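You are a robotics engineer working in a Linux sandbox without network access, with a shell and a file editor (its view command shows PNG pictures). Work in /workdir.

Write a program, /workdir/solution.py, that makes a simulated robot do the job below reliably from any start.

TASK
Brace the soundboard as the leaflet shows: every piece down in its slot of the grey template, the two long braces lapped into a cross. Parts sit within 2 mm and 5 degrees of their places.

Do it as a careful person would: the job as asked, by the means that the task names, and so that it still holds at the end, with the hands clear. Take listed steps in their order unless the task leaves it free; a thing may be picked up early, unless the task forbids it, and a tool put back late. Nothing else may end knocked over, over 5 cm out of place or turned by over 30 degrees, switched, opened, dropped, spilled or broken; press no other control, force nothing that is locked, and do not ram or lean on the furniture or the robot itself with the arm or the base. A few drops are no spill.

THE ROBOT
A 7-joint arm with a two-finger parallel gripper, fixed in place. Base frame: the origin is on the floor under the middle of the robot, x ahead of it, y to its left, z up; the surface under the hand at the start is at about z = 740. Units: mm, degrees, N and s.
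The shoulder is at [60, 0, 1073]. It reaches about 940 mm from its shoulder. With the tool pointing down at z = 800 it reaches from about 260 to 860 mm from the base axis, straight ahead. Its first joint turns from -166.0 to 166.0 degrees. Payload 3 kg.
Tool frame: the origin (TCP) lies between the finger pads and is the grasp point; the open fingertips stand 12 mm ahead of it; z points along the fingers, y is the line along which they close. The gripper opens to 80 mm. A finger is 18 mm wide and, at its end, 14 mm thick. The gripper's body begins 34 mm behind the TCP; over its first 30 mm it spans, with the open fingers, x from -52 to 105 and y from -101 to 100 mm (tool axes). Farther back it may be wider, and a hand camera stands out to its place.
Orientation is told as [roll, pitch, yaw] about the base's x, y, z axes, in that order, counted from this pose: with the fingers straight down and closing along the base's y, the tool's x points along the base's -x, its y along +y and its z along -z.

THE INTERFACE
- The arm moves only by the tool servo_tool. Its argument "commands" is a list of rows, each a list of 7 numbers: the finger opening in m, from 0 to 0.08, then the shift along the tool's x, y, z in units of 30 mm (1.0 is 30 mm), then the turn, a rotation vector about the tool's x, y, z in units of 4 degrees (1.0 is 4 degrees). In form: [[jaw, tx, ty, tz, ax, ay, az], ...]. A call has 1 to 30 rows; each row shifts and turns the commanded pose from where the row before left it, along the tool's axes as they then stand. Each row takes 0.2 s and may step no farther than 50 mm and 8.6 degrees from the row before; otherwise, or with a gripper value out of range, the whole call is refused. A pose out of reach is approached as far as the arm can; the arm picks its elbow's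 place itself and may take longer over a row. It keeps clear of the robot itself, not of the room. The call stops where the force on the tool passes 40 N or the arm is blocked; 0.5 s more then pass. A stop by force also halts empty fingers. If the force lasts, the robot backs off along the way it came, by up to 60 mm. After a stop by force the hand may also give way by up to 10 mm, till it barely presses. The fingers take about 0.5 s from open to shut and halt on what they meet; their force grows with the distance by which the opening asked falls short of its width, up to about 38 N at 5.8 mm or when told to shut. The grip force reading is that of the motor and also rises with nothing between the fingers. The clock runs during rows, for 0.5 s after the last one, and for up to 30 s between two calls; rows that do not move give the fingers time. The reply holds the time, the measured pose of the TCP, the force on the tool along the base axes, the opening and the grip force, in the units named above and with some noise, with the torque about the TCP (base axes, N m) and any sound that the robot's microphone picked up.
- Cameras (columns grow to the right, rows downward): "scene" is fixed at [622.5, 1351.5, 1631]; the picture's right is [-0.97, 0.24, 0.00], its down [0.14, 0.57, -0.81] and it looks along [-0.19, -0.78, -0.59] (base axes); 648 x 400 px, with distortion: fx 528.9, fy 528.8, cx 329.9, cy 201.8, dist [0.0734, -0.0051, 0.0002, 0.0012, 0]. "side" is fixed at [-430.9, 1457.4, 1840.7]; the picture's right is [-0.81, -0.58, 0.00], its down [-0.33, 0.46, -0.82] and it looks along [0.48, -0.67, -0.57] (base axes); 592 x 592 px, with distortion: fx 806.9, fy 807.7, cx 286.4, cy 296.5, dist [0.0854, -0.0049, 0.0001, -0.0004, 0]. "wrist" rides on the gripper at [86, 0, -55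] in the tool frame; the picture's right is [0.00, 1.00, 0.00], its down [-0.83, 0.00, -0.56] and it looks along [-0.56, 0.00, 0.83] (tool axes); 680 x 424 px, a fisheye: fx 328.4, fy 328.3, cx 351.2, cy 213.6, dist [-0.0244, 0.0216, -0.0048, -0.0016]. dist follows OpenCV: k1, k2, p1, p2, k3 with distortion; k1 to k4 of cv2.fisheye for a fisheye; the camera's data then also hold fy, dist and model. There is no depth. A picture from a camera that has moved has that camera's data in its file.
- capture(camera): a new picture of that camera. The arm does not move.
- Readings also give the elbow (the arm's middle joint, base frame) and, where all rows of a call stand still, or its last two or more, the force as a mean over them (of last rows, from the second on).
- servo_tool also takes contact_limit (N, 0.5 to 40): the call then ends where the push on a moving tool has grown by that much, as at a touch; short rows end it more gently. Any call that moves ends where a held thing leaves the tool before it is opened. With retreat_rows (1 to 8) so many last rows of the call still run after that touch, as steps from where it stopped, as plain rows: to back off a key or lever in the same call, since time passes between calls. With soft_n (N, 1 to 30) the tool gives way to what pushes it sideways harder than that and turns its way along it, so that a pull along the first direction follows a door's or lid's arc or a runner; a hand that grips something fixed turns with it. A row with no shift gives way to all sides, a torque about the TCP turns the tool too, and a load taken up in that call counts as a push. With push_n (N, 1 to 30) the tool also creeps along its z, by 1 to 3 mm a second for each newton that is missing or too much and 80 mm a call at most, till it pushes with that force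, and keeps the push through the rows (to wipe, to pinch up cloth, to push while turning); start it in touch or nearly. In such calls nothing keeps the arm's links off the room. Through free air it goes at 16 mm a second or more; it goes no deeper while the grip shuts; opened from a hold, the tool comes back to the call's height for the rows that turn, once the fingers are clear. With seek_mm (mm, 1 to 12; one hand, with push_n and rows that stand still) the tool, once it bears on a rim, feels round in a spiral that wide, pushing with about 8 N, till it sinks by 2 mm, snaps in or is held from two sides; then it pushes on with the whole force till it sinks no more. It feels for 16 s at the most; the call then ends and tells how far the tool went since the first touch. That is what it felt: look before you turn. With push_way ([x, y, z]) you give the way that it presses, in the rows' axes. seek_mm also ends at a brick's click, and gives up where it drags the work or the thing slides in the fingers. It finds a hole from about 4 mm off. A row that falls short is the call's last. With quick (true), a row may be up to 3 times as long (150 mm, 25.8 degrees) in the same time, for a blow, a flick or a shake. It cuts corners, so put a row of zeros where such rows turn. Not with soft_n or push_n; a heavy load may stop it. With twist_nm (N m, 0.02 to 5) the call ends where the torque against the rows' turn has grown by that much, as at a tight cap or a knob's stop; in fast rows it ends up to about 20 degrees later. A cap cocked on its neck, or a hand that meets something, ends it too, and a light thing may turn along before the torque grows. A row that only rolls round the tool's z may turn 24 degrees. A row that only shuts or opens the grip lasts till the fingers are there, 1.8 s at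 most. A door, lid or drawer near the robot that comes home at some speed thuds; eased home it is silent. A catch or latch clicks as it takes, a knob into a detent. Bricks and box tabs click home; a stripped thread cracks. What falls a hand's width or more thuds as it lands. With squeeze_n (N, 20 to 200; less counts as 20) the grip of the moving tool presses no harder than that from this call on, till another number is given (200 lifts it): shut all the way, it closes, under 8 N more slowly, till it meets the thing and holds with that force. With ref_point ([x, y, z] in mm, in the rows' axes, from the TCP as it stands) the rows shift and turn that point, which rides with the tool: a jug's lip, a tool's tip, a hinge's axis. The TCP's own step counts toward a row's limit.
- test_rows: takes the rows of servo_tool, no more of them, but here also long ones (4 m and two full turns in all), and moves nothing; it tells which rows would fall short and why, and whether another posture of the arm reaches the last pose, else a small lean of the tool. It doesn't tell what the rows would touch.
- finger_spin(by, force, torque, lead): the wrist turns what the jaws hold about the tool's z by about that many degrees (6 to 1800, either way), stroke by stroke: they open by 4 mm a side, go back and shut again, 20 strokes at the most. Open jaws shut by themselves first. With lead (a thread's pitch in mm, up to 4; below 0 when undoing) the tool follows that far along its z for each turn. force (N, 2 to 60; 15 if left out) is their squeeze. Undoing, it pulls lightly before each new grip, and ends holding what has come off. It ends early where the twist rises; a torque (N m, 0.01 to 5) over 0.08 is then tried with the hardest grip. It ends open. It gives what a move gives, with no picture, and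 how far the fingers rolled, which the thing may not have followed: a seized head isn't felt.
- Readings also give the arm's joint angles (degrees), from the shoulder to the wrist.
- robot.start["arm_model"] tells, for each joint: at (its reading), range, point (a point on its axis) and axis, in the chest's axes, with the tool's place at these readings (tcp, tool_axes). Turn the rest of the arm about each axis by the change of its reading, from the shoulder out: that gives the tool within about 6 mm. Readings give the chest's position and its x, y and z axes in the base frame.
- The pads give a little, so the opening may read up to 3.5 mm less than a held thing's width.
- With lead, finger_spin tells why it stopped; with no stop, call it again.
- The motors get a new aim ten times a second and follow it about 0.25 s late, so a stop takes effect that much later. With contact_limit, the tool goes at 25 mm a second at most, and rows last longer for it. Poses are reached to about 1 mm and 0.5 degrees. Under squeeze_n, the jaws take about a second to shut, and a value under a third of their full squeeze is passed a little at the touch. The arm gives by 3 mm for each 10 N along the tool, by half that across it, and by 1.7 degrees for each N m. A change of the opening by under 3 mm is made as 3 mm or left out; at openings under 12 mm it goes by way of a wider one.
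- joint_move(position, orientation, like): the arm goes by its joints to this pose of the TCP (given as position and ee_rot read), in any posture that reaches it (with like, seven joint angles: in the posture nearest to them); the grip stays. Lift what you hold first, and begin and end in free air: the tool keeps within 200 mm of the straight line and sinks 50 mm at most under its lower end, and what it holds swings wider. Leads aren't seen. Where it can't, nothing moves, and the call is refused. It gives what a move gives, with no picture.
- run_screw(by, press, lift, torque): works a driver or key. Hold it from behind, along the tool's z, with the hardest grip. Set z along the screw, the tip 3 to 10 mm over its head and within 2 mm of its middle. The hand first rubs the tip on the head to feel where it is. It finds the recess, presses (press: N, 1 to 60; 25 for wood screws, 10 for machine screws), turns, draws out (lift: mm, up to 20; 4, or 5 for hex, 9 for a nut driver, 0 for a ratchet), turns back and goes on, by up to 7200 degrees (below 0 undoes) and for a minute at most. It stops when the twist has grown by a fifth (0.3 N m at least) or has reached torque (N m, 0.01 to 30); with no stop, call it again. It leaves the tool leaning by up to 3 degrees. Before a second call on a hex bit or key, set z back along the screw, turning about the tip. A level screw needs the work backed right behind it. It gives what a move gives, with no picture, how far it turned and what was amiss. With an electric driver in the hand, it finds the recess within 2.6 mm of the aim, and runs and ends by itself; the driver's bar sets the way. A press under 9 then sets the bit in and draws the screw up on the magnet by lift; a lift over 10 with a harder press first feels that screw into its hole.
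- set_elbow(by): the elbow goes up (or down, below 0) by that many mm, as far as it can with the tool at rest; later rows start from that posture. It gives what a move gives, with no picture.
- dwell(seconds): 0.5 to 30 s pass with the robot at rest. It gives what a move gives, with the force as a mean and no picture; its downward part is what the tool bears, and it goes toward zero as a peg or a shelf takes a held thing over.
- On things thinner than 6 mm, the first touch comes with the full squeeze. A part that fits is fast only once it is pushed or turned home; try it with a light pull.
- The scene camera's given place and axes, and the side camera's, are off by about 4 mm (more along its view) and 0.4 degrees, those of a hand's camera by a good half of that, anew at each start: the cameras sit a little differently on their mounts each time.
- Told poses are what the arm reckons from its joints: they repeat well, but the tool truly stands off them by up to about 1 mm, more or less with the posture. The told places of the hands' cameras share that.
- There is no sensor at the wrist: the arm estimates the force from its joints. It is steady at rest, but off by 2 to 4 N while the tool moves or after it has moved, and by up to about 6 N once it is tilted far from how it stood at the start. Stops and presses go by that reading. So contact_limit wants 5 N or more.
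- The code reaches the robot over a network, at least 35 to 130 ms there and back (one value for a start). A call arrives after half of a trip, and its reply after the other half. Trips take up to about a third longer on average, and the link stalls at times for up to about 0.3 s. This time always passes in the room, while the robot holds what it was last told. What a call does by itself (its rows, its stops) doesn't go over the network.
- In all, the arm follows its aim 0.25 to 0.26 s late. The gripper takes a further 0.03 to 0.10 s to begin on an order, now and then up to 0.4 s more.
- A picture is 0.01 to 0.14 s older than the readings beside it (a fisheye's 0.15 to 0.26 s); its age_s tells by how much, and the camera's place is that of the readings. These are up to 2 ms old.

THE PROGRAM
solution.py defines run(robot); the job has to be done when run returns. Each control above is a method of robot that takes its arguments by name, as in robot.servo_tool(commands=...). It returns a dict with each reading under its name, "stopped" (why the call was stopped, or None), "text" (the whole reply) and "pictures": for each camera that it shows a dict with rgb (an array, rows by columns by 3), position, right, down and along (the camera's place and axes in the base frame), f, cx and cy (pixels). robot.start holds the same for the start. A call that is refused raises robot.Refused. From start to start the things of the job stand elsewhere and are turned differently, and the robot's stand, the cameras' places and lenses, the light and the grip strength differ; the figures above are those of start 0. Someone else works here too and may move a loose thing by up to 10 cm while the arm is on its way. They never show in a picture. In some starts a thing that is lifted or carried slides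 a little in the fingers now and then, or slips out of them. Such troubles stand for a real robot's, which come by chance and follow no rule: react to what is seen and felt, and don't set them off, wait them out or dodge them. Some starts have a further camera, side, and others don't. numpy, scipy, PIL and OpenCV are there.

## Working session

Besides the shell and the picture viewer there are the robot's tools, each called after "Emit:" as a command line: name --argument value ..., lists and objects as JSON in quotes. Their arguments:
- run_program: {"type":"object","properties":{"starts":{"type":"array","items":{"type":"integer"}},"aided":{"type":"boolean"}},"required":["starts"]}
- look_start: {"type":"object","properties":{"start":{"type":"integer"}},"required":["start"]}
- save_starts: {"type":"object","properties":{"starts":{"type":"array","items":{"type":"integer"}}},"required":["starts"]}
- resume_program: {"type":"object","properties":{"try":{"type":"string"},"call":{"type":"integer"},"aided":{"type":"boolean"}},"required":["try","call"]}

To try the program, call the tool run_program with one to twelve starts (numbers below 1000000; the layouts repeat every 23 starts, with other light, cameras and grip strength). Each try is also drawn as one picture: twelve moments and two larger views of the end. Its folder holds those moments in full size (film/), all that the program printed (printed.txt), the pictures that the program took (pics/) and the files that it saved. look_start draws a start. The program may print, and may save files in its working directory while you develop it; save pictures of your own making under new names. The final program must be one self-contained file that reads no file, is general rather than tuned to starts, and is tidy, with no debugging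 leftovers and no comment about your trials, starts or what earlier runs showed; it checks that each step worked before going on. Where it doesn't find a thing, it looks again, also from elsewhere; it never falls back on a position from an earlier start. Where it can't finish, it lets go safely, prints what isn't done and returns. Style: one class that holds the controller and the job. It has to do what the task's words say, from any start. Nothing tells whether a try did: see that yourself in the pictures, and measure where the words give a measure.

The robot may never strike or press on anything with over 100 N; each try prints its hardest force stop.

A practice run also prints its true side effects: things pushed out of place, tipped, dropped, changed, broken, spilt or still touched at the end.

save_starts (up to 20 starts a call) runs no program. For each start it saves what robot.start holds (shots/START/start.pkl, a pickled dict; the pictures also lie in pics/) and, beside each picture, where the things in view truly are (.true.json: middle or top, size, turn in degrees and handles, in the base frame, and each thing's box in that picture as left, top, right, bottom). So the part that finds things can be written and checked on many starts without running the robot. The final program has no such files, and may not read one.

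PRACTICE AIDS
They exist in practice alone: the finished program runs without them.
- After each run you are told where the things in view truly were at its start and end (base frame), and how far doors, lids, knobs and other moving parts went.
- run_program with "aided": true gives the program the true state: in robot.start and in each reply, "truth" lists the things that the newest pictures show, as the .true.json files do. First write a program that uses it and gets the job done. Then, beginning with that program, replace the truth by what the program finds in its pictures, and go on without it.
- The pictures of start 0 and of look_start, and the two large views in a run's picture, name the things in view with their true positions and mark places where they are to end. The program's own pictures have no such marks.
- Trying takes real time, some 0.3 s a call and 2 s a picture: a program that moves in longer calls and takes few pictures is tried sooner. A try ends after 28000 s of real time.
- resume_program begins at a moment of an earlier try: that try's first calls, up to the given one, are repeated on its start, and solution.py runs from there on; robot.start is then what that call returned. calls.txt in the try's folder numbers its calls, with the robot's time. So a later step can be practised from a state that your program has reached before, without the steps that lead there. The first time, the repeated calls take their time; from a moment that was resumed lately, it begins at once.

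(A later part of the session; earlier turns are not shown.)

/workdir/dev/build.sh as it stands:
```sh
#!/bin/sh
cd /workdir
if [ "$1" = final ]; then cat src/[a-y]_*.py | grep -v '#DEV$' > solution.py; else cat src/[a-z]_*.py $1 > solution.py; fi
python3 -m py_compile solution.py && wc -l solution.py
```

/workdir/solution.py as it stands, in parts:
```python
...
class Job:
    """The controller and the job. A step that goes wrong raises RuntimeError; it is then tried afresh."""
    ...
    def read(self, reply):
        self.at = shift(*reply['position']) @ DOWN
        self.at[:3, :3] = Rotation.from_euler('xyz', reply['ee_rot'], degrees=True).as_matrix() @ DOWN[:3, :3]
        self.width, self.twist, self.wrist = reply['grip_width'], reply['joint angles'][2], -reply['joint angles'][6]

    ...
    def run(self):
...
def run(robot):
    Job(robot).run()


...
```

```bash
cd /workdir; cat src/a_head.py
```

```text
"""Braces a soundboard: finds the template and the pieces with the hand camera and seats them in the leaflet's order.

Poses are 4x4 matrices in mm, angles are in degrees. The board's frame has its origin on the template's top where
the long braces cross, x toward the neck. A piece's frame lies in the middle of its underside, x along its length.
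"""
import itertools
from contextlib import suppress
from types import SimpleNamespace

import cv2
import numpy as np
from numpy.lib.stride_tricks import sliding_window_view
from numpy.linalg import inv, norm
from scipy.spatial.transform import Rotation
from scipy.special import ndtr


# ---------------------------------------------------------------- poses and paths

def shift(x=0.0, y=0.0, z=0.0):
    pose = np.eye(4)
    pose[:3, 3] = x, y, z
    return pose


def turn(x=0.0, y=0.0, z=0.0):
    pose = np.eye(4)
    pose[:3, :3] = Rotation.from_rotvec([x, y, z], degrees=True).as_matrix()
    return pose


def nudge(six):
    return shift(*six[:3]) @ turn(*six[3:])


def rotvec(pose):
    return Rotation.from_matrix(pose[:3, :3]).as_rotvec(degrees=True)


def heading(pose):
    return np.degrees(np.arctan2(pose[1, 0], pose[0, 0]))


def carry(pose, points):
    return np.asarray(points, float) @ pose[:3, :3].T + pose[:3, 3]


def at_height(pose, z):
    return shift(z=z - pose[2, 3]) @ pose


DOWN = np.diag([-1.0, 1.0, -1.0, 1.0])      # the tool with its fingers straight down
SHOULDER = np.array([60.0, 0.0, 1073.0])
CAMERA = np.array([86.0, 0.0, -55.0])       # in the tool's frame


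def polar(pose, near=45.0):
    """A tool pose as bearing, radius, height, wrist turn and two leans: the terms in which the arm travels."""
    x, y, _ = pose[:3, 3] - SHOULDER
    bearing = np.degrees(np.arctan2(y, x))
    quat = Rotation.from_matrix((pose @ DOWN)[:3, :3]).as_quat()
    yaw = np.degrees(2 * np.arctan2(quat[2], quat[3]))
    roll, pitch, _ = rotvec(turn(z=-yaw) @ pose @ DOWN)
    return np.array([bearing, np.hypot(x, y), pose[2, 3], (yaw - bearing - near + 180) % 360 + near - 180, roll, pitch])


def unpolar(bearing, radius, z, wrist=0.0, roll=0.0, pitch=0.0):
    return shift(*SHOULDER[:2]) @ turn(z=bearing) @ shift(radius, 0, z) @ turn(z=wrist) @ turn(roll, pitch) @ DOWN


def eased(steps):
    """The shares of a way of so many full steps at which to be, starting and ending gently."""
    index = np.arange(1, int(steps) + 4)
    speeds = np.minimum(np.minimum(index, index[::-1]), 3)
    return np.cumsum(speeds) / speeds.sum()


def line(start, end, step):
    way, spin = end[:3, 3] - start[:3, 3], rotvec(inv(start) @ end)
    return [shift(*way * t) @ start @ turn(*spin * t) for t in eased(max(norm(way) / step, norm(spin) / min(step, 6)))]


def arc(stations, step):
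    """The poses along a way round the shoulder through stations in polar terms."""
    poses = []
    for a, b in zip(stations, stations[1:]):
        d = b - a
        way = norm([np.radians(d[0]) * max(a[1], b[1]), d[1], d[2]])
        spin = abs(d[0] + d[3]) + norm(d[4:]) + abs(d[3]) * np.radians(max(norm(a[4:]), norm(b[4:])))
        if way + spin > 0.01:
            poses += [unpolar(*(a + d * t)) for t in eased(max(way / step, spin / min(8, step / 4)))]
    return poses


def stretch(pose):
    """How far the wrist is from the shoulder with the tool at this pose."""
    flange = carry(pose, [0, 0, -207])
    inward = SHOULDER - flange
    inward -= pose[:3, 2] * (inward @ pose[:3, 2])
    return norm(flange + 88 * inward / norm(inward) - SHOULDER)


def in_reach(pose, limit=710):
    return norm((pose[:3, 3] - SHOULDER)[:2]) > 245 and stretch(pose) < limit


def strain(pose):
    """How near the wrist is to the ends of its turn with the tool at this pose."""
    return max(abs(polar(pose)[3] - 45) - 150, 0)


def hand_points(jaw):
    """Points on the fingers, the hand and the wrist, in the tool's frame."""
    finger = [(0, 12), (4, 12), (9, 12), (14, 12), (15, -4), (21, -14), (30, -24)]
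    fingers = [(x, side * (jaw / 2 + y), z) for side in (1, -1) for x in (-9, -4.5, 0, 4.5, 9) for y, z in finger]
    half = [(-52, 26), (-35, 26), (-35, 103), (35, 103), (35, 24), (105, 24)]
    body = subdivide(flat(half + [(x, -y) for x, y in half[::-1]]), 7)[0]
    wrist = [carry(turn(z=angle), (75, 0, z)) for angle in range(0, 360, 30) for z in (-160, -220, -280)]
    return np.vstack([fingers, body - [0, 0, 34], body[::2] / 2 - [0, 0, 34], body[::3] - [0, 0, 110], wrist])


def clearance(pose, points, floor):
    points = carry(pose, points)
    return (points[:, 2] - floor(points)).min()


# ---------------------------------------------------------------- the kit

def prism(near, far):
    """Points along the edges of the prism between two like polygons, with the normals of the faces that meet there."""
    near, far = np.array(near, float), np.array(far, float)
    axis = (far[0] - near[0]) / norm(far[0] - near[0])
    sides = np.cross(np.roll(near, -1, 0) - near, axis)
    sides *= np.sign((sides * near).sum()) / norm(sides, axis=1)[:, None]
    edges = []
    for i, side in enumerate(sides):
        j = (i + 1) % len(near)
        edges += [(near[i], near[j], side, -axis), (far[i], far[j], side, axis)]
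        if sides[j] @ (near[i] - near[j]) < 0:
            edges.append((near[j], far[j], side, sides[j]))
    rows = []
    for a, b, first, second in edges:
        count = int(np.clip(norm(b - a) / 1.5, 3, 20 + norm(b - a) / 8))
        rows += [(a + (b - a) * t, (b - a) / norm(b - a), first, second) for t in (np.arange(count) + 0.5) / count]
    points, along, first, second = np.array(rows).transpose(1, 0, 2)
    return dict(points=points, along=along, first=first, second=second, corners=np.vstack([near, far]))


def kind(name, near, far, tone, holds, tips, twins):
    """holds: places along it where it is best taken; tips: the fingertips' height over its underside then;
    twins: the turns that leave it looking the same."""
    shape = prism(near, far)
    length, width, height = np.ptp(shape['corners'], axis=0)
    return SimpleNamespace(name=name, length=length, width=width, height=height, tone=tone, holds=holds, tips=tips,
                           twins=twins, **shape)


def bar(name, width, profile, holds, tips, tone='pale'):
    """A bar by its side view; half of that will do where both ends are alike."""
    alike = min(x for x, _ in profile) > 0
    if alike:
        profile = profile + [(-x, z) for x, z in profile[::-1]]
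    near, far = ([(x, side * width / 2, z) for x, z in profile] for side in (-1, 1))
    return kind(name, near, far, tone, holds, tips, [np.eye(4), turn(z=180)] if alike else [np.eye(4)])


LAP = 35.0
SCALLOPS = [(15, 16), (-10, 11.5), (-40, 10.5), (-70, 14.5), (-100, 9), (-140, 6), (-140, 0)]
TAPER = [(140, 0), (140, 5.5), (75, 16)]
PLATE_FACE = [(-64, -15), (64, -15), (64, -8), (41, 15), (-41, 15), (-64, -8)]

PLATE = kind('bridge plate', [(*p, 0) for p in PLATE_FACE], [(*p, 4) for p in PLATE_FACE], 'dark', [23, -23], 1.7, [np.eye(4)])
LOW_CROSS = bar('top-notched cross brace', 7, TAPER + [(39, 16), (39, 8), (31, 8), (31, 16)] + SCALLOPS, [64, -68], 7)
HIGH_CROSS = bar('bottom-notched cross brace', 7, TAPER + SCALLOPS + [(31, 0), (31, 8), (39, 8), (39, 0)], [64, -68], 7)
LONG_TONE = bar('long tone bar', 7, [(80, 0), (80, 5.5), (52, 11.5), (27, 14)], [8, -8], 7)
SHORT_TONE = bar('short tone bar', 7, [(60, 0), (60, 5.5), (39, 11.5), (20, 14)], [0], 7)
FINGER = bar('finger brace', 7, [(21, 0), (21, 7), (15, 10.7), (9, 12)], [0], 6.5)
GRAFT = bar('neck graft', 18, [(50, 0), (50, 8)], [0], 4.0)
THICK = bar('thick cross bar', 11, [(90, 0), (90, 6.5), (70, 14.5), (50, 17)], [15, -15], 10)
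TAIL = bar('tail block', 14, [(26, 0), (26, 30)], [0], 16, 'dark')

SLOT_DEPTH, SLOT_PLAY, END_PLAY = 5.0, 0.4, 0.55
BASE_TOP, MAT_TOP, CLAMP_TOP = -8.0, -20.0, 7.0                     # heights over the template's top
BASE = [(-241, -168.5), (211, -168.5), (211, 168.5), (-241, 168.5)]
CLAMPS = [(31, 106, 90), (171, 95, 46), (-189, 124, 132)]           # place and direction, mirrored on the other side
SOUND_HOLE = 70.0, 39.0
OUTLINE = [184, 186, 188, 184, 166, 133, 108, 98, 99, 106, 121, 142, 165, 187, 206, 216, 218, 216, 215]
LEAFLET = np.array([(x, y, z) for x in (-210, 210) for y, z in ((0, 0), (139, 265), (193, 0))], float)
PLATE_REST = bar('rest', 24, [(40, 0), (40, 11)], [], 0)
STEPS = [(PLATE, -71, 0, -90), (LOW_CROSS, -24.75, -24.75, 45), (HIGH_CROSS, -24.75, 24.75, -45),
         (LONG_TONE, -125, 5, -76), (SHORT_TONE, -163.1, -5, -76),
         (FINGER, -28.28, 73.54, 45), (FINGER, -56.57, 101.82, 45), (FINGER, -28.28, -73.54, -45),
         (FINGER, -56.57, -101.82, -45), (FINGER, 92, 53, 0), (FINGER, 92, -53, 0),
         (GRAFT, 156.8, 0, 90), (THICK, 127, 0, 90), (TAIL, -200.1, 0, 90)]


def rectangle(length, width):
    return np.array([(-1, -1, 0), (1, -1, 0), (1, 1, 0), (-1, 1, 0)]) * [length / 2, width / 2, 0]


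def flat(polygon, z=0.0):
    return np.c_[np.array(polygon, float)[:, :2], np.full(len(polygon), z)]


def slot_rim(piece):
    """The rim of a piece's slot in the piece's frame, counter-clockwise. The plate's has reliefs for the fingers."""
    if piece is not PLATE:
        return flat(rectangle(piece.length + 2 * END_PLAY, piece.width + 2 * SLOT_PLAY), SLOT_DEPTH)
    half = [(12, -29), (12, -15.5), (64.5, -15.5), (64.5, -7.8), (41.2, 15.5), (12, 15.5), (12, 29)]
    return flat(half + [(-x, y) for x, y in half[::-1]], SLOT_DEPTH)


def template_outline(grow=0.0):
    angles = np.radians(np.arange(0, 360, 10))
    points = flat(np.r_[OUTLINE, OUTLINE[-2:0:-1]][:, None] * np.c_[np.cos(angles), np.sin(angles)])
    outward = np.cross(np.roll(points, -1, 0) - np.roll(points, 1, 0), [0, 0, 1])
    return points + grow * outward / norm(outward, axis=1)[:, None]


def sound_hole():
    angles = np.radians(np.arange(0, 360, 9))
    return flat(np.c_[SOUND_HOLE[0] + SOUND_HOLE[1] * np.cos(angles), SOUND_HOLE[1] * np.sin(angles)])


def clamp_outlines():
    return [carry(shift(x, side * y) @ turn(z=side * yaw), rectangle(38, 16)) for x, y, yaw in CLAMPS for side in (1, -1)]


def subdivide(polygon, step):
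    """Points along a closed polygon and the direction of its side at each."""
    points, along = [], []
    for a, b in zip(polygon, np.roll(polygon, -1, 0)):
        count = max(int(norm(b - a) / step), 1)
        points += [a + (b - a) * t for t in (np.arange(count) + 0.5) / count]
        along += [(b - a) / norm(b - a)] * count
    return np.array(points), np.array(along)


def rests(piece):
    """The ways a piece can lie, as its poses over the middle of its footprint; the upright ones come first."""
    ends = [np.eye(4)] if len(piece.twins) == 2 else [np.eye(4), turn(z=180)]
    rolls = [0] if piece is PLATE else [0, 90] if piece is TAIL or piece is GRAFT else [0, 90, -90, 180]
    return [end @ shift(z=(piece.width if roll % 180 else piece.height) / 2) @ turn(roll) @ shift(z=-piece.height / 2)
            for roll in rolls for end in ends]


def nearest_rest(piece, pose):
    """The way of lying that is nearest to this pose, with the piece's length along x."""
    return max((rest for rest in rests(piece) if rest[0, 0] > 0), key=lambda rest: rest[2, :3] @ pose[2, :3])


def between_jaws(piece, grip, axis):
    """The piece's points on the two faces that the jaws meet when they shut along one of its axes, in the tool's frame."""
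    points = carry(grip, piece.points)
    near = abs(points[:, 0]) < 8
    if not near.any():
        return None
    across = piece.points[near, axis]
    return points[near][across < across.min() + 0.6], points[near][across > across.max() - 0.6]


def squeezed(piece, grip, axis):
    """The piece's pose in the tool's frame once the jaws have turned its faces to theirs and centred it, and its width."""
    swing = np.cross(grip[:3, axis] * np.sign(grip[1, axis]), [0, 1, 0])
    grip = shift(z=9) @ turn(*np.degrees(swing / np.sinc(np.arcsin(norm(swing)) / np.pi))) @ shift(z=-9) @ grip
    across = np.vstack(between_jaws(piece, grip, axis))[:, 1]
    return shift(y=-(across.min() + across.max()) / 2) @ grip, np.ptp(across)


def spine_of(thing):
    return carry(thing.pose, np.outer(np.linspace(-0.5, 0.5, 15), [thing.piece.length, 0, 0]) + [0, 0, thing.piece.height / 2])


def chunks(piece):
    """The piece as short convex stretches, each a set of points."""
    points = np.vstack([piece.points, piece.corners])
    ends = np.linspace(-piece.length / 2, piece.length / 2, int(piece.length / 20) + 2)
    return [points[(points[:, 0] > a - 4) & (points[:, 0] < b + 4)] for a, b in zip(ends, ends[1:])]


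# ---------------------------------------------------------------- pictures

def as_view(picture):
    pose = np.eye(4)
    pose[:3] = np.c_[picture['right'], picture['down'], picture['along'], picture['position']]
    rgb = cv2.GaussianBlur(picture['rgb'].astype(np.float32), (0, 0), 0.6) + 2
    red, green, blue = np.log(rgb).transpose(2, 0, 1)
    return SimpleNamespace(lens=picture, told=pose, pose=pose, rgb=rgb, light=green, red=red - green, blue=blue - green,
                           clear=np.ones(green.shape, np.uint8), floor=0.0, seams=False)


def project(view, points):
    lens = view.lens
    x, y, z = np.moveaxis((points - view.pose[:3, 3]) @ view.pose[:3, :3], -1, 0)
    k = lens.get('dist', [0.0] * 5)
    if lens.get('model') == 'fisheye':
        radius = np.hypot(x, y) + 1e-9
        angle = np.arctan2(radius, z)
        a2 = np.minimum(angle, 1.5) ** 2
        scale = angle * (1 + a2 * (k[0] + a2 * (k[1] + a2 * (k[2] + a2 * k[3])))) / radius
    else:
        z = np.maximum(z, 0.7 * np.hypot(x, y))
        r2 = (x * x + y * y) / z ** 2
        scale = (1 + r2 * (k[0] + r2 * k[1])) / z
    return np.stack([lens['cx'] + lens['f'] * x * scale, lens['cy'] + lens.get('fy', lens['f']) * y * scale], -1)


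def sample(image, pixels):
    return cv2.remap(image, pixels.astype(np.float32), None, cv2.INTER_LINEAR)


def paint(image, pixels, value):
    cv2.fillPoly(image, [np.round(np.asarray(pixels) * 8).astype(np.int32)], value, shift=3)


def hull(pixels):
    return cv2.convexHull(np.asarray(pixels, np.float32))[:, 0]


def ground(low, high, z, step):
    """A level grid of points: columns run along x, rows along y."""
    x, y = np.meshgrid(np.arange(low[0], high[0], step), np.arange(low[1], high[1], step))
    return np.dstack([x, y, np.full_like(x, z)]).astype(float)


def board_pattern(yaw, step):
    """The board's colours from above as log(red/green) and log(blue/green) over the mat's, and where they are known."""
    size = int(620 / step) | 1
    pattern = np.zeros((size, size, 3), np.float32)

    def fill(polygon, colour):
        paint(pattern, carry(turn(z=yaw), flat(polygon))[:, :2] / step + size // 2, (*colour, 1.0))

    fill(np.array(BASE) * 1.08, (0.0, 0.0))
    fill(BASE, (0.36, -0.08))
    fill(template_outline(), (0.17, 0.26))
    fill(sound_hole(), (0.36, -0.08))
    for piece, x, y, angle in STEPS:
        fill(carry(shift(x, y) @ turn(z=angle), slot_rim(piece) * [1, 0.7, 1]), (0.3, -0.05))
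    return pattern


def bareness(points):
    """How far these points of the board's frame lie inside the template's plain grey, up to 5 mm."""
    plain = np.zeros((500, 500), np.uint8)
    paint(plain, template_outline()[:, :2] + 250, 1)
    for gap in [sound_hole()] + [carry(shift(x, y) @ turn(z=yaw), slot_rim(piece)) for piece, x, y, yaw in STEPS]:
        paint(plain, gap[:, :2] + 250, 0)
    return np.minimum(sample(cv2.distanceTransform(plain, cv2.DIST_L2, 3), points[..., :2] + 250), 5)


def spot_board(view, low, high, z, step, yaws):
    """The best match of the board's colours in a picture: its likeness (up to 1) and its pose."""
    grid = ground(low, high, z, step)
    pixels = project(view, grid)
    seen = (sample(view.clear, pixels) > 0).astype(np.float32)
    colours = [np.clip(sample(cv2.blur(c, (3, 3)), pixels), -0.5, 0.5) * seen for c in (view.red, view.blue)]
    best = 0.0, None

    def total(image, weights):
        return cv2.filter2D(image, -1, np.ascontiguousarray(weights), borderType=cv2.BORDER_CONSTANT)

    for yaw in yaws:
        *pattern, known = board_pattern(yaw, step).transpose(2, 0, 1)
        area = total(seen, known) + 1
        shared = seen_spread = pattern_spread = 0
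        for colour, wanted in zip(colours, pattern):
            seen_sum, wanted_sum = total(colour, known), total(seen, wanted)
            shared += total(colour, wanted) - seen_sum * wanted_sum / area
            seen_spread += total(colour ** 2, known) - seen_sum ** 2 / area
            pattern_spread += ((wanted - wanted.sum() / known.sum()) ** 2 * known).sum()
        likeness = shared / np.sqrt((np.maximum(seen_spread, 0) + 1) * pattern_spread)
        cell = np.unravel_index(likeness.argmax(), likeness.shape)
        if likeness[cell] > best[0]:
            best = likeness[cell], shift(*grid[cell]) @ turn(z=yaw)
    return best
```

```bash
cd /workdir; ls -la runs/044_start205/.link runs/044_start200/.link | head -20; cat src/b_fit.py
```

```text
runs/044_start205/.link:
total 520
drwxr-xr-x 2 agent agent 4096 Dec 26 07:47 .
drwxr-xr-x 4 agent agent 4096 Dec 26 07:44 ..
-rw-r--r-- 1 agent agent 1551 Jan  1  1970 answer0
-rw-r--r-- 1 agent agent   88 Jan  1  1970 answer1
-rw-r--r-- 1 agent agent  975 Jan  1  1970 answer10
-rw-r--r-- 1 agent agent   88 Jan  1  1970 answer11
-rw-r--r-- 1 agent agent  969 Jan  1  1970 answer12
-rw-r--r-- 1 agent agent   88 Jan  1  1970 answer13
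-rw-r--r-- 1 agent agent  973 Jan  1  1970 answer14
-rw-r--r-- 1 agent agent   88 Jan  1  1970 answer15
-rw-r--r-- 1 agent agent  973 Jan  1  1970 answer16
-rw-r--r-- 1 agent agent   88 Jan  1  1970 answer17
-rw-r--r-- 1 agent agent  983 Jan  1  1970 answer18
-rw-r--r-- 1 agent agent   88 Jan  1  1970 answer19
-rw-r--r-- 1 agent agent  979 Jan  1  1970 answer2
-rw-r--r-- 1 agent agent  981 Jan  1  1970 answer20
-rw-r--r-- 1 agent agent   88 Jan  1  1970 answer21
-rw-r--r-- 1 agent agent  903 Jan  1  1970 answer22


def cross_section(view, image, points, along, outward, steps):
    """The image across each of a model's edge points, from inside out: the points' pixels, the way out, the values."""
    pixels = project(view, points)
    tangent = project(view, points + 0.2 * along) - pixels
    tangent /= norm(tangent, axis=1)[:, None] + 1e-9
    normal = tangent[:, ::-1] * [-1, 1]
    normal *= np.sign(((project(view, points + 0.2 * outward) - pixels) * normal).sum(1))[:, None]
    spots = pixels[:, None] + steps[:, None] * normal[:, None]
    return pixels, normal, sum(sample(image, spots + side * tangent[:, None]) for side in (-0.6, 0.6)) / 2


def strongest(response, reach):
    """For rows sampled each half pixel from -reach to reach: the offset and height of the best peak near the middle."""
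    steps, rows = np.linspace(-reach, reach, response.shape[1])[1:-1], np.arange(len(response))
    before, middle, after = response[:, :-2], response[:, 1:-1], response[:, 2:]
    peaks = np.where((middle >= before) & (middle > after), middle, 0)
    best = (np.minimum(peaks, 1) * np.exp(-(steps / reach) ** 2 / 2)).argmax(1)
    before, middle, after = before[rows, best], middle[rows, best], after[rows, best]
    return steps[best] + np.clip(0.25 * (before - after) / (before - 2 * middle + after - 1e-9), -0.5, 0.5), peaks[rows, best]


def beside(image, pixels, normal, offset, distances):
    return sample(image, pixels[:, None] + np.add.outer(offset, distances)[..., None] * normal[:, None]).T


def edges_at(view, pixels, normal, offset, good):
    visible = beside(view.clear, pixels, normal, 0 * offset, [-2, 2]).all(0)
    found = good & visible & beside(view.clear, pixels, normal, offset, [-2, 2]).all(0)
    return SimpleNamespace(view=view, visible=visible, found=found, offset=offset, normal=normal[found],
                           pixels=(pixels + offset[:, None] * normal)[found])


def find_edges(view, image, points, along, outward, outer, reach):
    """Looks across a piece's edges for where the image drops from 1 to 0, then for the steepest change of colour there.

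    Where the view allows seams and wood lies before wood, a step in brightness will do as well.
    """
    taps = np.arange(-2.5, 2.6, 0.5)
    layers = np.dstack([image, view.light, view.wood])
    pixels, normal, values = cross_section(view, layers, points, along, outward, np.arange(-reach - 3.5, reach + 3.6, 0.5))
    windows = sliding_window_view(values, len(taps), axis=1)
    drops, steps, _ = np.moveaxis(windows @ (-taps * np.exp(-taps ** 2 / 2)), 2, 0)
    seams = 0.55 * np.tanh(abs(steps) / 0.3) * (windows[:, :, 2].min(2) > 0.4) * view.seams
    offset, drop = strongest(np.maximum(drops * outer[:, None], seams), reach + 1)
    inside, outside = beside(view.light, pixels, normal, offset, [-1.5, 1.5])
    offset -= 0.6 * np.clip(inside - outside, -1.5, 1.5)        # blur lets the brighter side's colour reach farther
    colours = beside(view.rgb, pixels, normal, offset, np.arange(-3.5, 3.6, 0.5))
    slope = norm(colours[:, 4:] - colours[:, :-4], axis=0).T
    offset += strongest(slope / (slope.max(1, keepdims=True) + 1), 2.5)[0] * (slope.max(1) > slope[:, [0, -1]].max(1))
    return edges_at(view, pixels, normal, offset, drop > 0.4)


def misfit(view, points, edges):
    return ((project(view, points[edges.found]) - edges.pixels) * edges.normal).sum(1)


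def settle(errors, guess, spread, tolerance):
    """One robust least-squares step for parameters that are expected within spread of zero."""
    base = errors(guess)
    if len(base) < 4:
        return guess
    slopes = np.array([(errors(guess + 0.01 * unit) - base) / 0.01 for unit in np.eye(len(guess))]).T
    prior = 1 / np.square(spread)
    step = np.zeros(len(guess))
    for _ in range(6):
        weighted = slopes.T / (1 + ((base + slopes @ step) / tolerance) ** 2) ** 2
        step = -np.linalg.solve(weighted @ slopes + np.diag(prior), weighted @ base + prior * guess)
    return guess + step


def contour(piece, pose, view, creases):
    """The piece's edge points on its outline or plainly creasing it, with their directions, the way across and which they are."""
    sight = carry(inv(pose), view.pose[:3, 3]) - piece.points
    sight /= norm(sight, axis=1)[:, None]
    first, second = (sight * piece.first).sum(1), (sight * piece.second).sum(1)
    slant = norm(np.cross(sight, piece.along), axis=1)
    outer = first * second < 0
    crease = (np.minimum(first, second) > 0.25) & ((piece.first * piece.second).sum(1) < 0.5) & creases
    keep = (outer | crease) & (slant > 0.35) & (carry(pose, piece.points)[:, 2] > view.floor)
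    axes = pose[:3, :3].T
    return piece.points[keep], piece.along[keep] @ axes, (piece.first + piece.second * np.where(outer, 1, -1)[:, None])[keep] @ axes, outer[keep]


def trace(piece, pose, views, reach):
    for view in views:
        points, *ways = contour(piece, pose, view, view.seams and reach < 5)
        image = view.dark if piece.tone == 'dark' else view.wood if view.seams else view.spruce
        if len(points):
            yield points, find_edges(view, image, carry(pose, points), *ways, reach)


def fit_piece(piece, pose, views, spread, reaches=(10, 6, 3, 2)):
    """Moves a piece's pose onto its outlines in the views; spread is the play along and about its level axes."""
    frame = shift(*carry(pose, [0, 0, piece.height / 2])) @ turn(z=heading(pose))
    local = inv(frame) @ pose
    change = np.zeros(6)
    for reach in reaches:
        traced = list(trace(piece, frame @ nudge(change) @ local, views, reach))

        def errors(six):
            moved = frame @ nudge(six) @ local
            return np.concatenate([[]] + [misfit(edges.view, carry(moved, points), edges) for points, edges in traced])

        change = settle(errors, change, spread, 0.5 * reach)
    return frame @ nudge(change) @ local


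def agreement(piece, pose, views):
    """How much of the piece's outline the views bear out, from 0 to 1. Its ends and its notch count extra."""
    places, hits, total = [[]], [[]], 0
    for points, edges in trace(piece, pose, views, 3):
        total += len(points)
        places.append(points[edges.visible, 0])
        hits.append((edges.found * np.exp(-(edges.offset / 1.5) ** 2))[edges.visible])
    x, hits = np.concatenate(places), np.concatenate(hits)
    if len(hits) < 8:
        return 0.0
    parts = [x < 0.5 - piece.length / 2, x > piece.length / 2 - 0.5, abs(x - 35) < 3.5]
    score = 0.55 * hits.mean() + sum(0.15 * hits[part if part.any() else slice(None)].mean() for part in parts)
    return score * min(1.0, 0.3 + 2 * len(hits) / total)


def filling(piece, pose, views):
    """How much of the piece's inside has its tone in the views, from 0 to 1."""
    inside = carry(pose, piece.points * [0.92, 0.6, 0.85] + [0, 0, 1])
    hits = [[0.5]]
    for view in views:
        pixels = project(view, inside)[None]
        toned = (sample(getattr(view, piece.tone), pixels) > 0.33) & (sample(view.painted, pixels) == 0)
        hits.append(toned[(sample(view.clear, pixels) > 0) & (inside[:, 2] > view.floor)])
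    return np.concatenate(hits).mean()


def notch_on_top(pose, view):
    """How much clearer a cross brace is broken at its top than at its bottom, from -1 to 1."""
    lines = [[(x, y, z) for x in np.arange(LAP - 5, LAP + 5, 0.5) for y in (-3.5, 3.5)] for z in (2, 14)]
    bottom, top = np.clip(np.percentile(sample(view.wood, project(view, carry(pose, lines))), 12, axis=1), 0, 0.8)
    return (bottom - top) / 0.8


def slot_edges(slots):
    """Points along the rims of these slots, their directions and the way out of the slot."""
    rims = [carry(shift(x, y, -SLOT_DEPTH) @ turn(z=yaw), slot_rim(piece)) for piece, x, y, yaw in (STEPS[i] for i in slots)]
    points, along = (np.vstack(part) for part in zip(*[subdivide(rim, 1.5) for rim in rims]))
    keep = np.hypot(points[:, 0], points[:, 1]) > 8
    return points[keep], along[keep], np.cross(along[keep], [0, 0, 1])


def trace_slots(view, board, slots, reach):
    """Finds the slots' rims as the passage from the floor, over the dark wall where that shows, to the template."""
    points, along, outward = slot_edges(slots)
    world, axes = carry(board, points), board[:3, :3].T
    taps = np.arange(-3, 3.1, 0.5)
    pixels, normal, values = cross_section(view, view.rgb, world, along @ axes, outward @ axes,
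                                           np.arange(-reach - 3, reach + 3.1, 0.5))
    wall = np.maximum(((pixels - project(view, world - [0, 0, SLOT_DEPTH])) * normal).sum(1), 0)
    floor = ndtr(-(taps + wall[:, None]) / 1.05)
    top = ndtr(taps / 1.05) + 0.3 * (ndtr(-taps / 1.05) - floor)
    basis = np.linalg.qr(np.dstack([top, floor + 1e-6]))[0]
    windows = sliding_window_view(values.astype(float), len(taps), axis=1)
    left = (windows ** 2).sum((2, 3)) - ((windows @ basis[:, None]) ** 2).sum((2, 3))
    contrast = windows.var(3).sum(2) * len(taps)
    grey_outside = beside(view.wood, pixels, normal, np.zeros(len(points)), np.arange(-reach, reach + 0.1, 0.5) + 3).T < 0.35
    offset, match = strongest((1 - (left + 100) / (contrast + 1)) * grey_outside, reach)
    return points, edges_at(view, pixels, normal, offset, match > 0.8)


def hull_of(points):
    return flat(hull(points[:, :2]), points[:, 2].max())


def shows(view, point):
    u, v = project(view, point)
    return 0 < u < view.clear.shape[1] and 0 < v < view.clear.shape[0]


def outlines(piece, pose, view):
    return [hull(project(view, carry(pose, chunk))) for chunk in chunks(piece)]


def masked(view, shapes, margin=2):
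    """A copy of the view in which these polygons of pixels are left out."""
    hidden = np.zeros_like(view.clear)
    for shape in shapes:
        paint(hidden, shape, 1)
    hidden = cv2.dilate(hidden, np.ones((2 * margin + 1,) * 2, np.uint8))
    return SimpleNamespace(**{**vars(view), 'clear': view.clear & (1 - hidden), 'whole': view})


def seen_from_above(views, name, grid):
    """One layer for each view: its map of that name on a grid of points, NaN where it shows nothing."""
    layers = []
    for view in views:
        pixels = project(view, grid)
        known = (sample(view.clear, pixels) > 0) & (norm(grid - view.pose[:3, 3], axis=2) < 620)
        layers.append(np.where(known, sample(getattr(view, name), pixels), np.nan))
    return np.array(layers)


def axis_of(points):
    middle = points.mean(0)
    way = np.linalg.svd(points - middle, full_matrices=False)[2][0]
    along = (points - middle) @ way
    return middle + way * (along.max() + along.min()) / 2, way, np.ptp(along) + 2


def fullest_band(points):
    """Which of the points lie along the straight strip of a brace's width that holds most of them."""
    angles = np.radians(np.arange(0, 180, 1.5))
    offsets = np.c_[np.cos(angles), np.sin(angles)] @ points.T
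    offsets -= offsets.min(1, keepdims=True)
    counts = [np.convolve(np.bincount(np.round(row).astype(int)), np.ones(9)) for row in offsets]
    best = np.argmax([row.max() for row in counts])
    return abs(offsets[best] + 4 - counts[best].argmax()) < 7


def streaks(evidence, grid):
    """The blobs of a map, alone and joined across unknown cells, each as its middle, its direction and its length."""
    solid = (evidence > 0.55).astype(np.uint8)
    solid = cv2.dilate(cv2.erode(solid, np.ones((2, 2), np.uint8), anchor=(0, 0)), np.ones((2, 2), np.uint8), anchor=(1, 1))
    bridges = cv2.dilate(solid, np.ones((13, 13), np.uint8)) & np.isnan(evidence)
    blobs = {}
    for cells in (solid, solid | bridges):
        _, labels, boxes, _ = cv2.connectedComponentsWithStats(cells)
        for label, (x, y, width, height, _) in list(enumerate(boxes))[1:]:
            box = np.s_[y:y + height, x:x + width]
            points = grid[box][(labels[box] == label) & (solid[box] > 0), :2]
            if 20 < len(points) < 4000:
                blobs[points.tobytes()] = points
    for points in blobs.values():
        yield axis_of(points)
        band = fullest_band(points)
        if band.mean() < 0.9:           # pieces that touch make one blob
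            yield axis_of(points[band])


def fit_slots(view, board, slots, spread, reaches):
    """The board's pose as this one view has it, turned about the first of the slots, and the share of rim found."""
    pivot = board @ shift(*STEPS[slots[0]][1:3])
    local, change = inv(pivot) @ board, np.zeros(6)
    for reach in reaches:
        points, edges = trace_slots(view, pivot @ nudge(change) @ local, slots, reach)

        def errors(six):
            return misfit(view, carry(pivot @ nudge(six) @ local, points), edges)

        change = settle(errors, change, spread, 0.4 * reach)
    return pivot @ nudge(change) @ local, (abs(errors(change)) < 1).sum() / (edges.visible.sum() + 5)ls: cannot access 'runs/044_start200/.link': No such file or directory
```

```bash
cd /workdir; cat src/d_where.py; sed -n 236,256p src/e_work.py
```

```text
    # ------------------------------------------------------------ what stands where

    def slot(self, index):
        _, x, y, yaw = STEPS[index]
        return self.board @ shift(x, y, -SLOT_DEPTH) @ turn(z=yaw)

    def empty_slots(self):
        return [index for index in range(len(STEPS)) if index not in self.seated]

    def slot_at(self, thing):
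        """The empty slot of its own kind in which a piece lies, wholly or in part."""
        for index in self.empty_slots():
            local = inv(self.slot(index)) @ thing.pose
            if STEPS[index][0] is thing.piece and (abs(local[:2, 3]) < (20, 3)).all() and abs(local[1, 1]) > 0.997:
                return index
        return None

    def things(self, without=None):
        return [thing for thing in self.loose + self.clutter + list(self.seated.values()) if thing is not without]

    def overboard(self, pose, margin=15):
        return cv2.pointPolygonTest(self.bench, tuple(pose[:2, 3]), True) < margin

    def is_bare(self, points):
        return sample(self.bare.cells, (points[None, :, :2] - self.bare.low) / self.bare.step).all()

    def terrain(self, things, margin=0):
        """A function that gives the height of whatever stands at given points."""
        cell = 1.5
        heights = np.full((1500, 1500), self.table, np.float32)
        solids = [(hull_of(carry(thing.pose, chunk)), margin) for thing in things for chunk in chunks(thing.piece)]
        solids += [(stray, margin) for stray in self.strays if margin > 8]
        solids.append((flat([carry(turn(z=angle), (115, 0, 0)) + SHOULDER for angle in range(0, 360, 20)], 900), 0))
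        if self.board is not None:
            template = np.vstack([part for ring in (template_outline(3), sound_hole()) for part in (ring, ring[:1])])
            parts = [flat(BASE, BASE_TOP), template] + [flat(clamp, CLAMP_TOP) for clamp in clamp_outlines()]
            solids += [(carry(self.board, part), margin) for part in parts]
        if self.leaflet is not None:
            for rise in np.arange(0, 1, 0.04):
                level = flat([(-210, 139 * rise), (210, 139 * rise), (210, 193), (-210, 193)], 265 * (rise + 0.04))
                solids.append((carry(self.leaflet, level), min(5 * margin, 14)))
        for shape, grow in sorted(solids, key=lambda solid: solid[0][0, 2]):
            pixels = shape[:, :2] / cell + 750
            paint(heights, pixels, shape[0, 2])
            if grow:
                cv2.polylines(heights, [np.round(pixels * 8).astype(np.int32)], True, shape[0, 2], int(2 * grow / cell), shift=3)
        return lambda points: heights[tuple(np.clip(np.round(points[..., k] / cell + 750).astype(int), 0, 1499) for k in (1, 0))]

    def rims(self, view):
        """The polygons in a view that show the bare wood round the base, the template and the sound hole."""
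        def band(*rings):
            pixels = project(view, carry(self.board, [flat(*ring) for ring in rings]))
            return [hull(np.vstack([pixels[:, i - 1], pixels[:, i]])) for i in range(pixels.shape[1])]

        border, margin = subdivide(flat(BASE), 12)[0], template_outline(10)
        return (band((border, BASE_TOP), (border, MAT_TOP)) + band((sound_hole(), 0), (sound_hole(), BASE_TOP))
                + band((template_outline(-1.5), 0), (margin, -SLOT_DEPTH), (margin, BASE_TOP)))

    def known_shapes(self, view, things, slots):
        """The polygons in a view that show these things and slots, the clamps and the leaflet."""
        def seen(pose, polygon):
            return project(view, carry(pose, subdivide(polygon, 8)[0]))

        shapes = [hull(project(view, carry(self.board, np.vstack([flat(c), flat(c, CLAMP_TOP)])))) for c in clamp_outlines()]
        shapes += [seen(self.slot(index), slot_rim(STEPS[index][0])) for index in slots]
        shapes += [shape for thing in things for shape in outlines(thing.piece, thing.pose, view)]
        if self.leaflet is not None:
            shapes += [seen(self.leaflet, LEAFLET[face]) for face in ([0, 1, 4, 3], [0, 1, 2], [3, 4, 5])]
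        return shapes

    def find_leaflet(self, views):
        """The leaflet's foot is a block of its width that no view shows as mat, with mat before and beside it."""
        step, half, self.leaflet = 5, 52, None
        grid = ground(self.board[:2, 3] - 750, self.board[:2, 3] + 750, self.table, step)
        mat = np.nan_to_num(np.fmax.reduce(seen_from_above(views, 'mat', grid)))
        mat[self.terrain([])(grid) > self.table + 1] = 0.5
        matches = []
        for yaw in range(0, 360, 2):
            pattern = np.zeros((2 * half + 1,) * 2, np.float32)
            for (width, front, back), weight in [((235, -25, 90), 1), ((235, 0, 90), 3), ((210, 0, 90), 0), ((210, 0, 40), -1)]:
                block = [(-width, front, 0), (width, front, 0), (width, back, 0), (-width, back, 0)]
                paint(pattern, carry(turn(z=yaw), block)[:, :2] / step + half, weight)
            score = cv2.filter2D(mat - 0.5, -1, pattern, borderType=cv2.BORDER_CONSTANT) / abs(pattern).sum()
            score *= grid @ turn(z=yaw)[:3, 1] > 400
            cell = np.unravel_index(score.argmax(), score.shape)
            matches.append((score[cell], shift(*grid[cell]) @ turn(z=yaw)))
        score, pose = max(matches, key=lambda match: match[0])
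        note('   leaflet', score, pose[:2, 3], heading(pose))  #DEV
        if score < 0.24:
            raise RuntimeError('the leaflet was not found')
        self.leaflet = pose

    def find_bench(self, views):
        """Notes where the mat lies bare and how far it reaches."""
        step, low = 3.0, self.board[:2, 3] - 750
        grid = ground(low, low + 1500, self.table, step)
        bare = cv2.medianBlur((np.nan_to_num(np.fmax.reduce(seen_from_above(views, 'mat', grid))) > 0.5).astype(np.uint8), 3)
        _, labels, boxes, _ = cv2.connectedComponentsWithStats(cv2.erode(bare, np.ones((3, 3), np.uint8)))
        wide = np.isin(labels, 1 + np.flatnonzero(boxes[1:, 4] > 0.1 * boxes[1:, 4].max()))
        self.bench = hull(np.vstack([grid[wide][:, :2], carry(self.board, flat(BASE))[:, :2]]))
        self.bare = SimpleNamespace(cells=bare, grid=grid, low=low, step=step)

    def find_strays(self):
        """Notes the things on the mat that are no pieces."""
        grid = self.bare.grid
        self.bare.cells |= self.terrain(self.loose, 7)(grid) > self.terrain([], 7)(grid)
        _, labels, boxes, _ = cv2.connectedComponentsWithStats(1 - self.bare.cells)
        self.strays = [hull_of(grid[labels == label] + [0, 0, 22]) for label in np.flatnonzero((boxes[:, 4] > 30) & (boxes[:, 4] < 2500))]

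    def floors(self, thing=None):
        """What a piece may lie on: the mat and the board with its seated pieces, or the loose things too."""
        return self.terrain(self.seated.values()), self.terrain(self.things(thing))

    def lay(self, piece, rest, middle, way, floor):
        """The pose that a piece takes when it is laid there."""
        x = np.arange(-piece.length / 2, piece.length / 2, 2)
        heights = floor(middle + np.outer(x, way))
        slopes = np.linspace(-0.4, 0.4, 81)
        levels = (heights - np.outer(slopes, x)).max(1)
        best = (levels + abs(slopes)).argmin()
        yaw = np.degrees(np.arctan2(way[1], way[0]))
        return shift(*middle, levels[best]) @ turn(z=yaw) @ turn(y=-np.degrees(np.arctan(slopes[best]))) @ rest

    def identify(self, streak, wanted, views, floors, evidence=None):
        """The piece and pose that suit a blob best, with how well the views bear them out."""
        middle, way, length = streak
        views = sorted((view for view in views if shows(view, np.r_[middle, self.table])),
                       key=lambda view: norm(view.pose[:2, 3] - middle))[:4]
        best = SimpleNamespace(score=0.0)
        close = views and norm(views[0].pose[:3, 3] - np.r_[middle, self.table]) < 200
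        wholes = [view.whole for view in views] if close else views
        reaches = (18, 12, 7, 4, 2) if close else (7, 4, 2)
        for piece in wanted:
            spare = (piece.length - length) / 2
            for slide in [0] * bool(-12 < spare < 7) + [-spare, spare] * bool(abs(spare) >= 7 and spare > -0.1 * piece.length):
                centre = middle + slide * way
                if evidence and (evidence(centre + np.outer(np.linspace(-0.47, 0.47, 20) * piece.length, way)) < 0.3).mean() > 0.2:
                    continue
                raised = [shift(z=PLATE_REST.height) @ rest for rest in rests(piece) if piece is PLATE]
                lies = [self.lay(piece, rest, centre, way, floor) for floor in floors for rest in rests(piece) if close or rest[2, 2] > -0.5]
                lies += [self.lay(piece, rest, centre, way, floors[0]) for rest in raised]
                around = carry(lies[0], subdivide(rectangle(piece.length + 6, piece.width + 6), 3)[0])
                uneven = bool(close and np.ptp(floors[1](around)) > 2)
                for laid, tilted in {(laid.tobytes(), tilted): (laid, tilted) for laid in lies for tilted in {False, uneven}}.values():
                    level = abs(laid[2, 0]) < 0.005 and not tilted
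                    spread = [9, 9, 0.3, 0.03, 0.03, 6] if level else [9, 9, 5, 10, 10, 6] if tilted else [9, 9, 3, 5, 3, 6]
                    pose = fit_piece(piece, laid, wholes if tilted else views, spread, reaches)
                    score = (agreement(piece, pose, views) + agreement(piece, pose, wholes)) / 2
                    score *= min(filling(piece, pose, views) + 0.1, 1)
                    score += 0.08 * (piece.tone == 'dark') - (0.02 if close else 0.08) * (pose[2, 2] < 0.7) - 0.08 * tilted
                    rise = (pose - laid)[2] @ [0, 0, piece.height / 2, 1]
                    score -= (0.05 * np.clip(-rise - 0.7, 0, 2) + 0.02 * max(abs(rise) - 6, 0)) * close
                    if not close:
                        score -= 0.1 * sum(norm(place[:2] - pose[:2, 3]) < 12 for place in self.refuted)
                    if score > best.score:
                        best = SimpleNamespace(piece=piece, pose=pose, score=score, level=laid[2, 3] if level else None)
        return best

    def fit_in_slot(self, index, view):
        """The pose that suits a piece in its slot best: down in it, or with either end or both riding high."""
        piece, best = STEPS[index][0], SimpleNamespace(score=0.0)
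        lifts = [(0, 0, 0), (0, 5, 5)] + [(x, 0, 5) for x in (1, 5, 10)] + [(1, 0, 13), (1, 20, 0)] * (piece is HIGH_CROSS)
        for (x, a, b), side in itertools.product(lifts, (1, -1)):
            start = self.slot(index) @ shift(side * x, 0, (a + b) / 2) @ turn(y=side * np.degrees((a - b) / piece.length))
            pose = fit_piece(piece, start, [view], [1.5, 0.5, 1, 0.2, 60 / piece.length, 0.3], (5, 3, 2))
            score = agreement(piece, pose, [view]) * min(filling(piece, pose, [view]) + 0.1, 1) - 0.04 * (a + b > 0)
            if score > best.score:
                best = SimpleNamespace(piece=piece, pose=pose, score=score, level=None)
        return best

    def look_alike(self, piece):
        """The other cross brace while both are loose, since only a close look tells those apart; else the piece itself."""
        waiting = [STEPS[index][0] for index in self.empty_slots()]
        return next((other for other in waiting if other is not piece and other.length == piece.length), piece)

    def is_missing(self, piece):
        return any(other is piece for other in self.missing())

    def missing(self):
        wanted = [step[0] for step in STEPS]
        for thing in self.loose + list(self.seated.values()):
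            wanted.pop([piece is thing.piece for piece in wanted].index(True))
        return wanted

    def overlaps(self, thing):
        """Whether most of a piece would lie where one that is known already does."""
        spine = spine_of(thing)
        return (self.terrain(self.loose, 2)(spine) > np.maximum(self.terrain([], 2)(spine), spine[:, 2] - 2)).mean() > 0.4

    def find_pieces(self, views, middle, reach):
        """Adds to the loose things those missing pieces that the views show within reach of a place."""
        if self.is_missing(LOW_CROSS) and self.is_missing(HIGH_CROSS):
            self.trust = -0.2
        step, low = 2.0, np.asarray(middle[:2]) - reach
        grid = ground(low, low + 2 * reach, 0, step)
        relief = self.terrain([])(grid)
        on_mat = np.zeros(grid.shape[:2], np.uint8)
        paint(on_mat, (self.bench - low) / step, 1)
        on_mat[norm((grid - SHOULDER)[..., :2], axis=2) > 910] = 0
        for tone, heights in itertools.product(('dark', 'pale'), (relief + 3, relief + 13, self.board[2, 3] + 7, relief + 22, relief + 3)):
            grid[..., 2] = heights
            wanted = list({piece.name: piece for piece in self.missing() if piece.tone == tone}.values())
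            if not wanted:
                continue
            open_views = [self.open_view(view) for view in views]
            carved = np.fmin.reduce(seen_from_above(open_views, tone, grid)) + 0.25 * (tone == 'dark')
            floors = self.floors()
            found = [self.identify(streak, wanted, open_views, floors, lambda xy: sample(carved, (xy[None] - low) / step))
                     for streak in streaks(np.where(on_mat, carved, 0), grid)]
            for thing in sorted((thing for thing in found if thing.score > 0.53), key=lambda thing: -thing.score):
                if not self.is_missing(thing.piece):
                    thing.piece = self.look_alike(thing.piece)
                if self.is_missing(thing.piece) and not self.overlaps(thing) and not self.overboard(thing.pose, 3):
                    self.loose.append(thing)
                    if thing.piece is PLATE and abs(thing.pose[2, 3] - self.table - PLATE_REST.height) < 2 and not self.clutter:
                        self.clutter.append(SimpleNamespace(piece=PLATE_REST, pose=at_height(thing.pose, self.table)))
        """
        piece, up = thing.piece, np.round(thing.pose[2, :3])
        size, depth = (piece.height, piece.width) if up[2] else (piece.width, piece.height)
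        jaw, scatter = size + depth + 6, self.chance(0.1) - self.chance(0.1)
        if up @ thing.pose[2, :3] < 0.99 or norm(up) > 1:
            return False

        def lower_edge(inward):
            frame = np.eye(4)
            frame[:3, :3] = np.c_[np.cross(inward, up), inward, up]
            return shift(z=piece.height / 2) @ frame @ shift(0, -depth / 2, -size / 2)

        def stations(pose, way):
            inset = (0.28 + way.lean / 75 + scatter) * min(size, depth)
            top = size + inset * np.tan(np.radians(way.lean))
            path = [(inset, top + 2.5, way.lean), (inset, top - 1.7, way.lean), (-0.4 * size, size - 1.7, way.lean),
                    (-0.5 * size, 0.8 * inset, 0)]
            return [pose @ way.edge @ shift(way.x, y, z) @ turn(roll) @ shift(0, jaw / 2, 12) @ turn(z=way.flip) @ DOWN
                    for y, z, roll in path]

        places = np.arange(0, piece.length / 2 - 15, 15)
```

```bash
cd /workdir; cat > dev/replay.py <<'E'
"""replays a logged run against solution.py and reports the first differing command"""
import sys,glob,pickle,json,resource,time,numpy as np,cv2,importlib.util,os
def load(path):
    sp=importlib.util.spec_from_file_location('sol',path); m=importlib.util.module_from_spec(sp); sp.loader.exec_module(m); return m
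class Differ(Exception): pass
class Fake:
    class Refused(Exception): pass
    def __init__(s,d,limit=1e9):
        s.d=d; start,s.log,_=pickle.load(open(d+'/log.pkl','rb')); s.n=0; s.worst=0; s.limit=limit
        pics={}
        for f in glob.glob(d+'/pics/000_*.png'):
            nm=f.split('_')[-1][:-4]; pics[nm]=dict(json.load(open(f[:-4]+'.json')),rgb=cv2.imread(f)[...,::-1].copy())
        s.start=dict(start,pictures=pics)
        s.files=sorted(glob.glob(d+'/pics/*_wrist.png'),key=lambda f:int(f.split('/')[-1].split('_')[0]))[-sum(x[0]=='capture' for x in s.log):]
    def __getattr__(s,name):
        def call(**kw):
            if s.n>=min(len(s.log),s.limit): raise Differ('past the end')
            nm,k,r=s.log[s.n]; s.n+=1
            if nm!=name or set(k)!=set(kw): raise Differ(f'call {s.n}: {name} for {nm}')
            if 'commands' in k:
                a,b=np.array(k['commands']),np.array(kw['commands'])
                if a.shape!=b.shape: raise Differ(f'call {s.n}: rows {a.shape} {b.shape}')
                e=abs(a-b).max(); s.worst=max(s.worst,e)
                if e>0.02: raise Differ(f'call {s.n}: off by {e}')
            r=dict(r)
            if nm=='capture': r['pictures']={'wrist':dict(r['pictures']['wrist'],rgb=cv2.imread(s.files.pop(0))[...,::-1].copy())}
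            return r
        return call
m=load('/workdir/solution.py')
for pat in sys.argv[1:]:
  for d in sorted(glob.glob('/workdir/runs/'+pat+'*')):
    if not os.path.exists(d+'/log.pkl'): continue
    f=Fake(d); t=time.time()
    try: m.Job(f).run(); out='same' if f.n==len(f.log) else 'ended early'
    except Differ as e: out=e
    print(d.split('/')[-1],out,f.n,'/',len(f.log),'worst %.4f'%f.worst,'%.0fs'%(time.time()-t),'peak MB',resource.getrusage(0).ru_maxrss//1024,flush=True)
E
ls runs/044_start200/pics | head -8; dev/build.sh final; python3 dev/replay.py 044_start200
```

```text
000_scene.json
000_scene.png
000_side.json
000_side.png
000_wrist.json
000_wrist.png
001_wrist.json
001_wrist.png
1621 solution.py
044_start200 same 444 / 444 worst 0.0000 25s peak MB 467
```

```bash
cd /workdir; cat dev/ed.py; cp -r src /tmp/src_044; grep -n -E "\.red|\.blue|seen_from_above" src/*.py | cut -c1-120; awk 'length>120' solution.py | wc -l; python3 -m pyflakes solution.py 2>&1 | head; python3 - <<'E'
import re,ast,collections
s=open('/workdir/solution.py').read(); t=ast.parse(s)
names=[n.name for n in ast.walk(t) if isinstance(n,ast.FunctionDef)]+[x.id for n in t.body if isinstance(n,ast.Assign) for tt in n.targets for x in ast.walk(tt) if isinstance(x,ast.Name)]
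print([n for n in names if len(re.findall(r'\b'+n+r'\b',s))<2])
for f in ast.walk(t):
    if isinstance(f,ast.FunctionDef):
        st={x.id for x in ast.walk(f) if isinstance(x,ast.Name) and isinstance(x.ctx,ast.Store)}|{a.arg for a in f.args.args}
        ld={x.id for x in ast.walk(f) if isinstance(x,ast.Name) and isinstance(x.ctx,ast.Load)}
        if st-ld-{'_'}: print(f.name,st-ld-{'_'})
E
```

```text
def ed(name,*pairs):
    import glob
    p=glob.glob(f'/workdir/src/{name}_*.py')[0]; s=open(p).read()
    for a,b in zip(pairs[::2],pairs[1::2]):
        if isinstance(a,tuple):
            i=s.index(a[0]); k=s.index(a[1],i+1); s=s[:i]+b+s[k:]
        else:
            assert s.count(a)==1,(s.count(a),a); s=s.replace(a,b)
    open(p,'w').write(s)
src/a_head.py:357:    colours = [np.clip(sample(cv2.blur(c, (3, 3)), pixels), -0.5, 0.5) * seen for c in (view.red, view
src/b_fit.py:192:def seen_from_above(views, name, grid):
src/c_job.py:168:            colour = np.dstack([view.red, view.blue, view.light])
src/c_job.py:175:            view.painted = (view.red - grey[0] > 0.78).astype(np.uint8)
src/c_job.py:189:        colour = np.dstack([view.red, view.blue, view.light])
src/d_where.py:75:        mat = np.nan_to_num(np.fmax.reduce(seen_from_above(views, 'mat', grid)))
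src/d_where.py:97:        bare = cv2.medianBlur((np.nan_to_num(np.fmax.reduce(seen_from_above(views, 'mat', grid))) > 0.
src/d_where.py:206:            carved = np.fmin.reduce(seen_from_above(open_views, tone, grid)) + 0.25 * (tone == 'dark'
64
python3.13: No module named pyflakes
['__init__']
lay {'self'}
middle {'self'}
workable {'self'}
holds {'self'}
insert {'index'}
```

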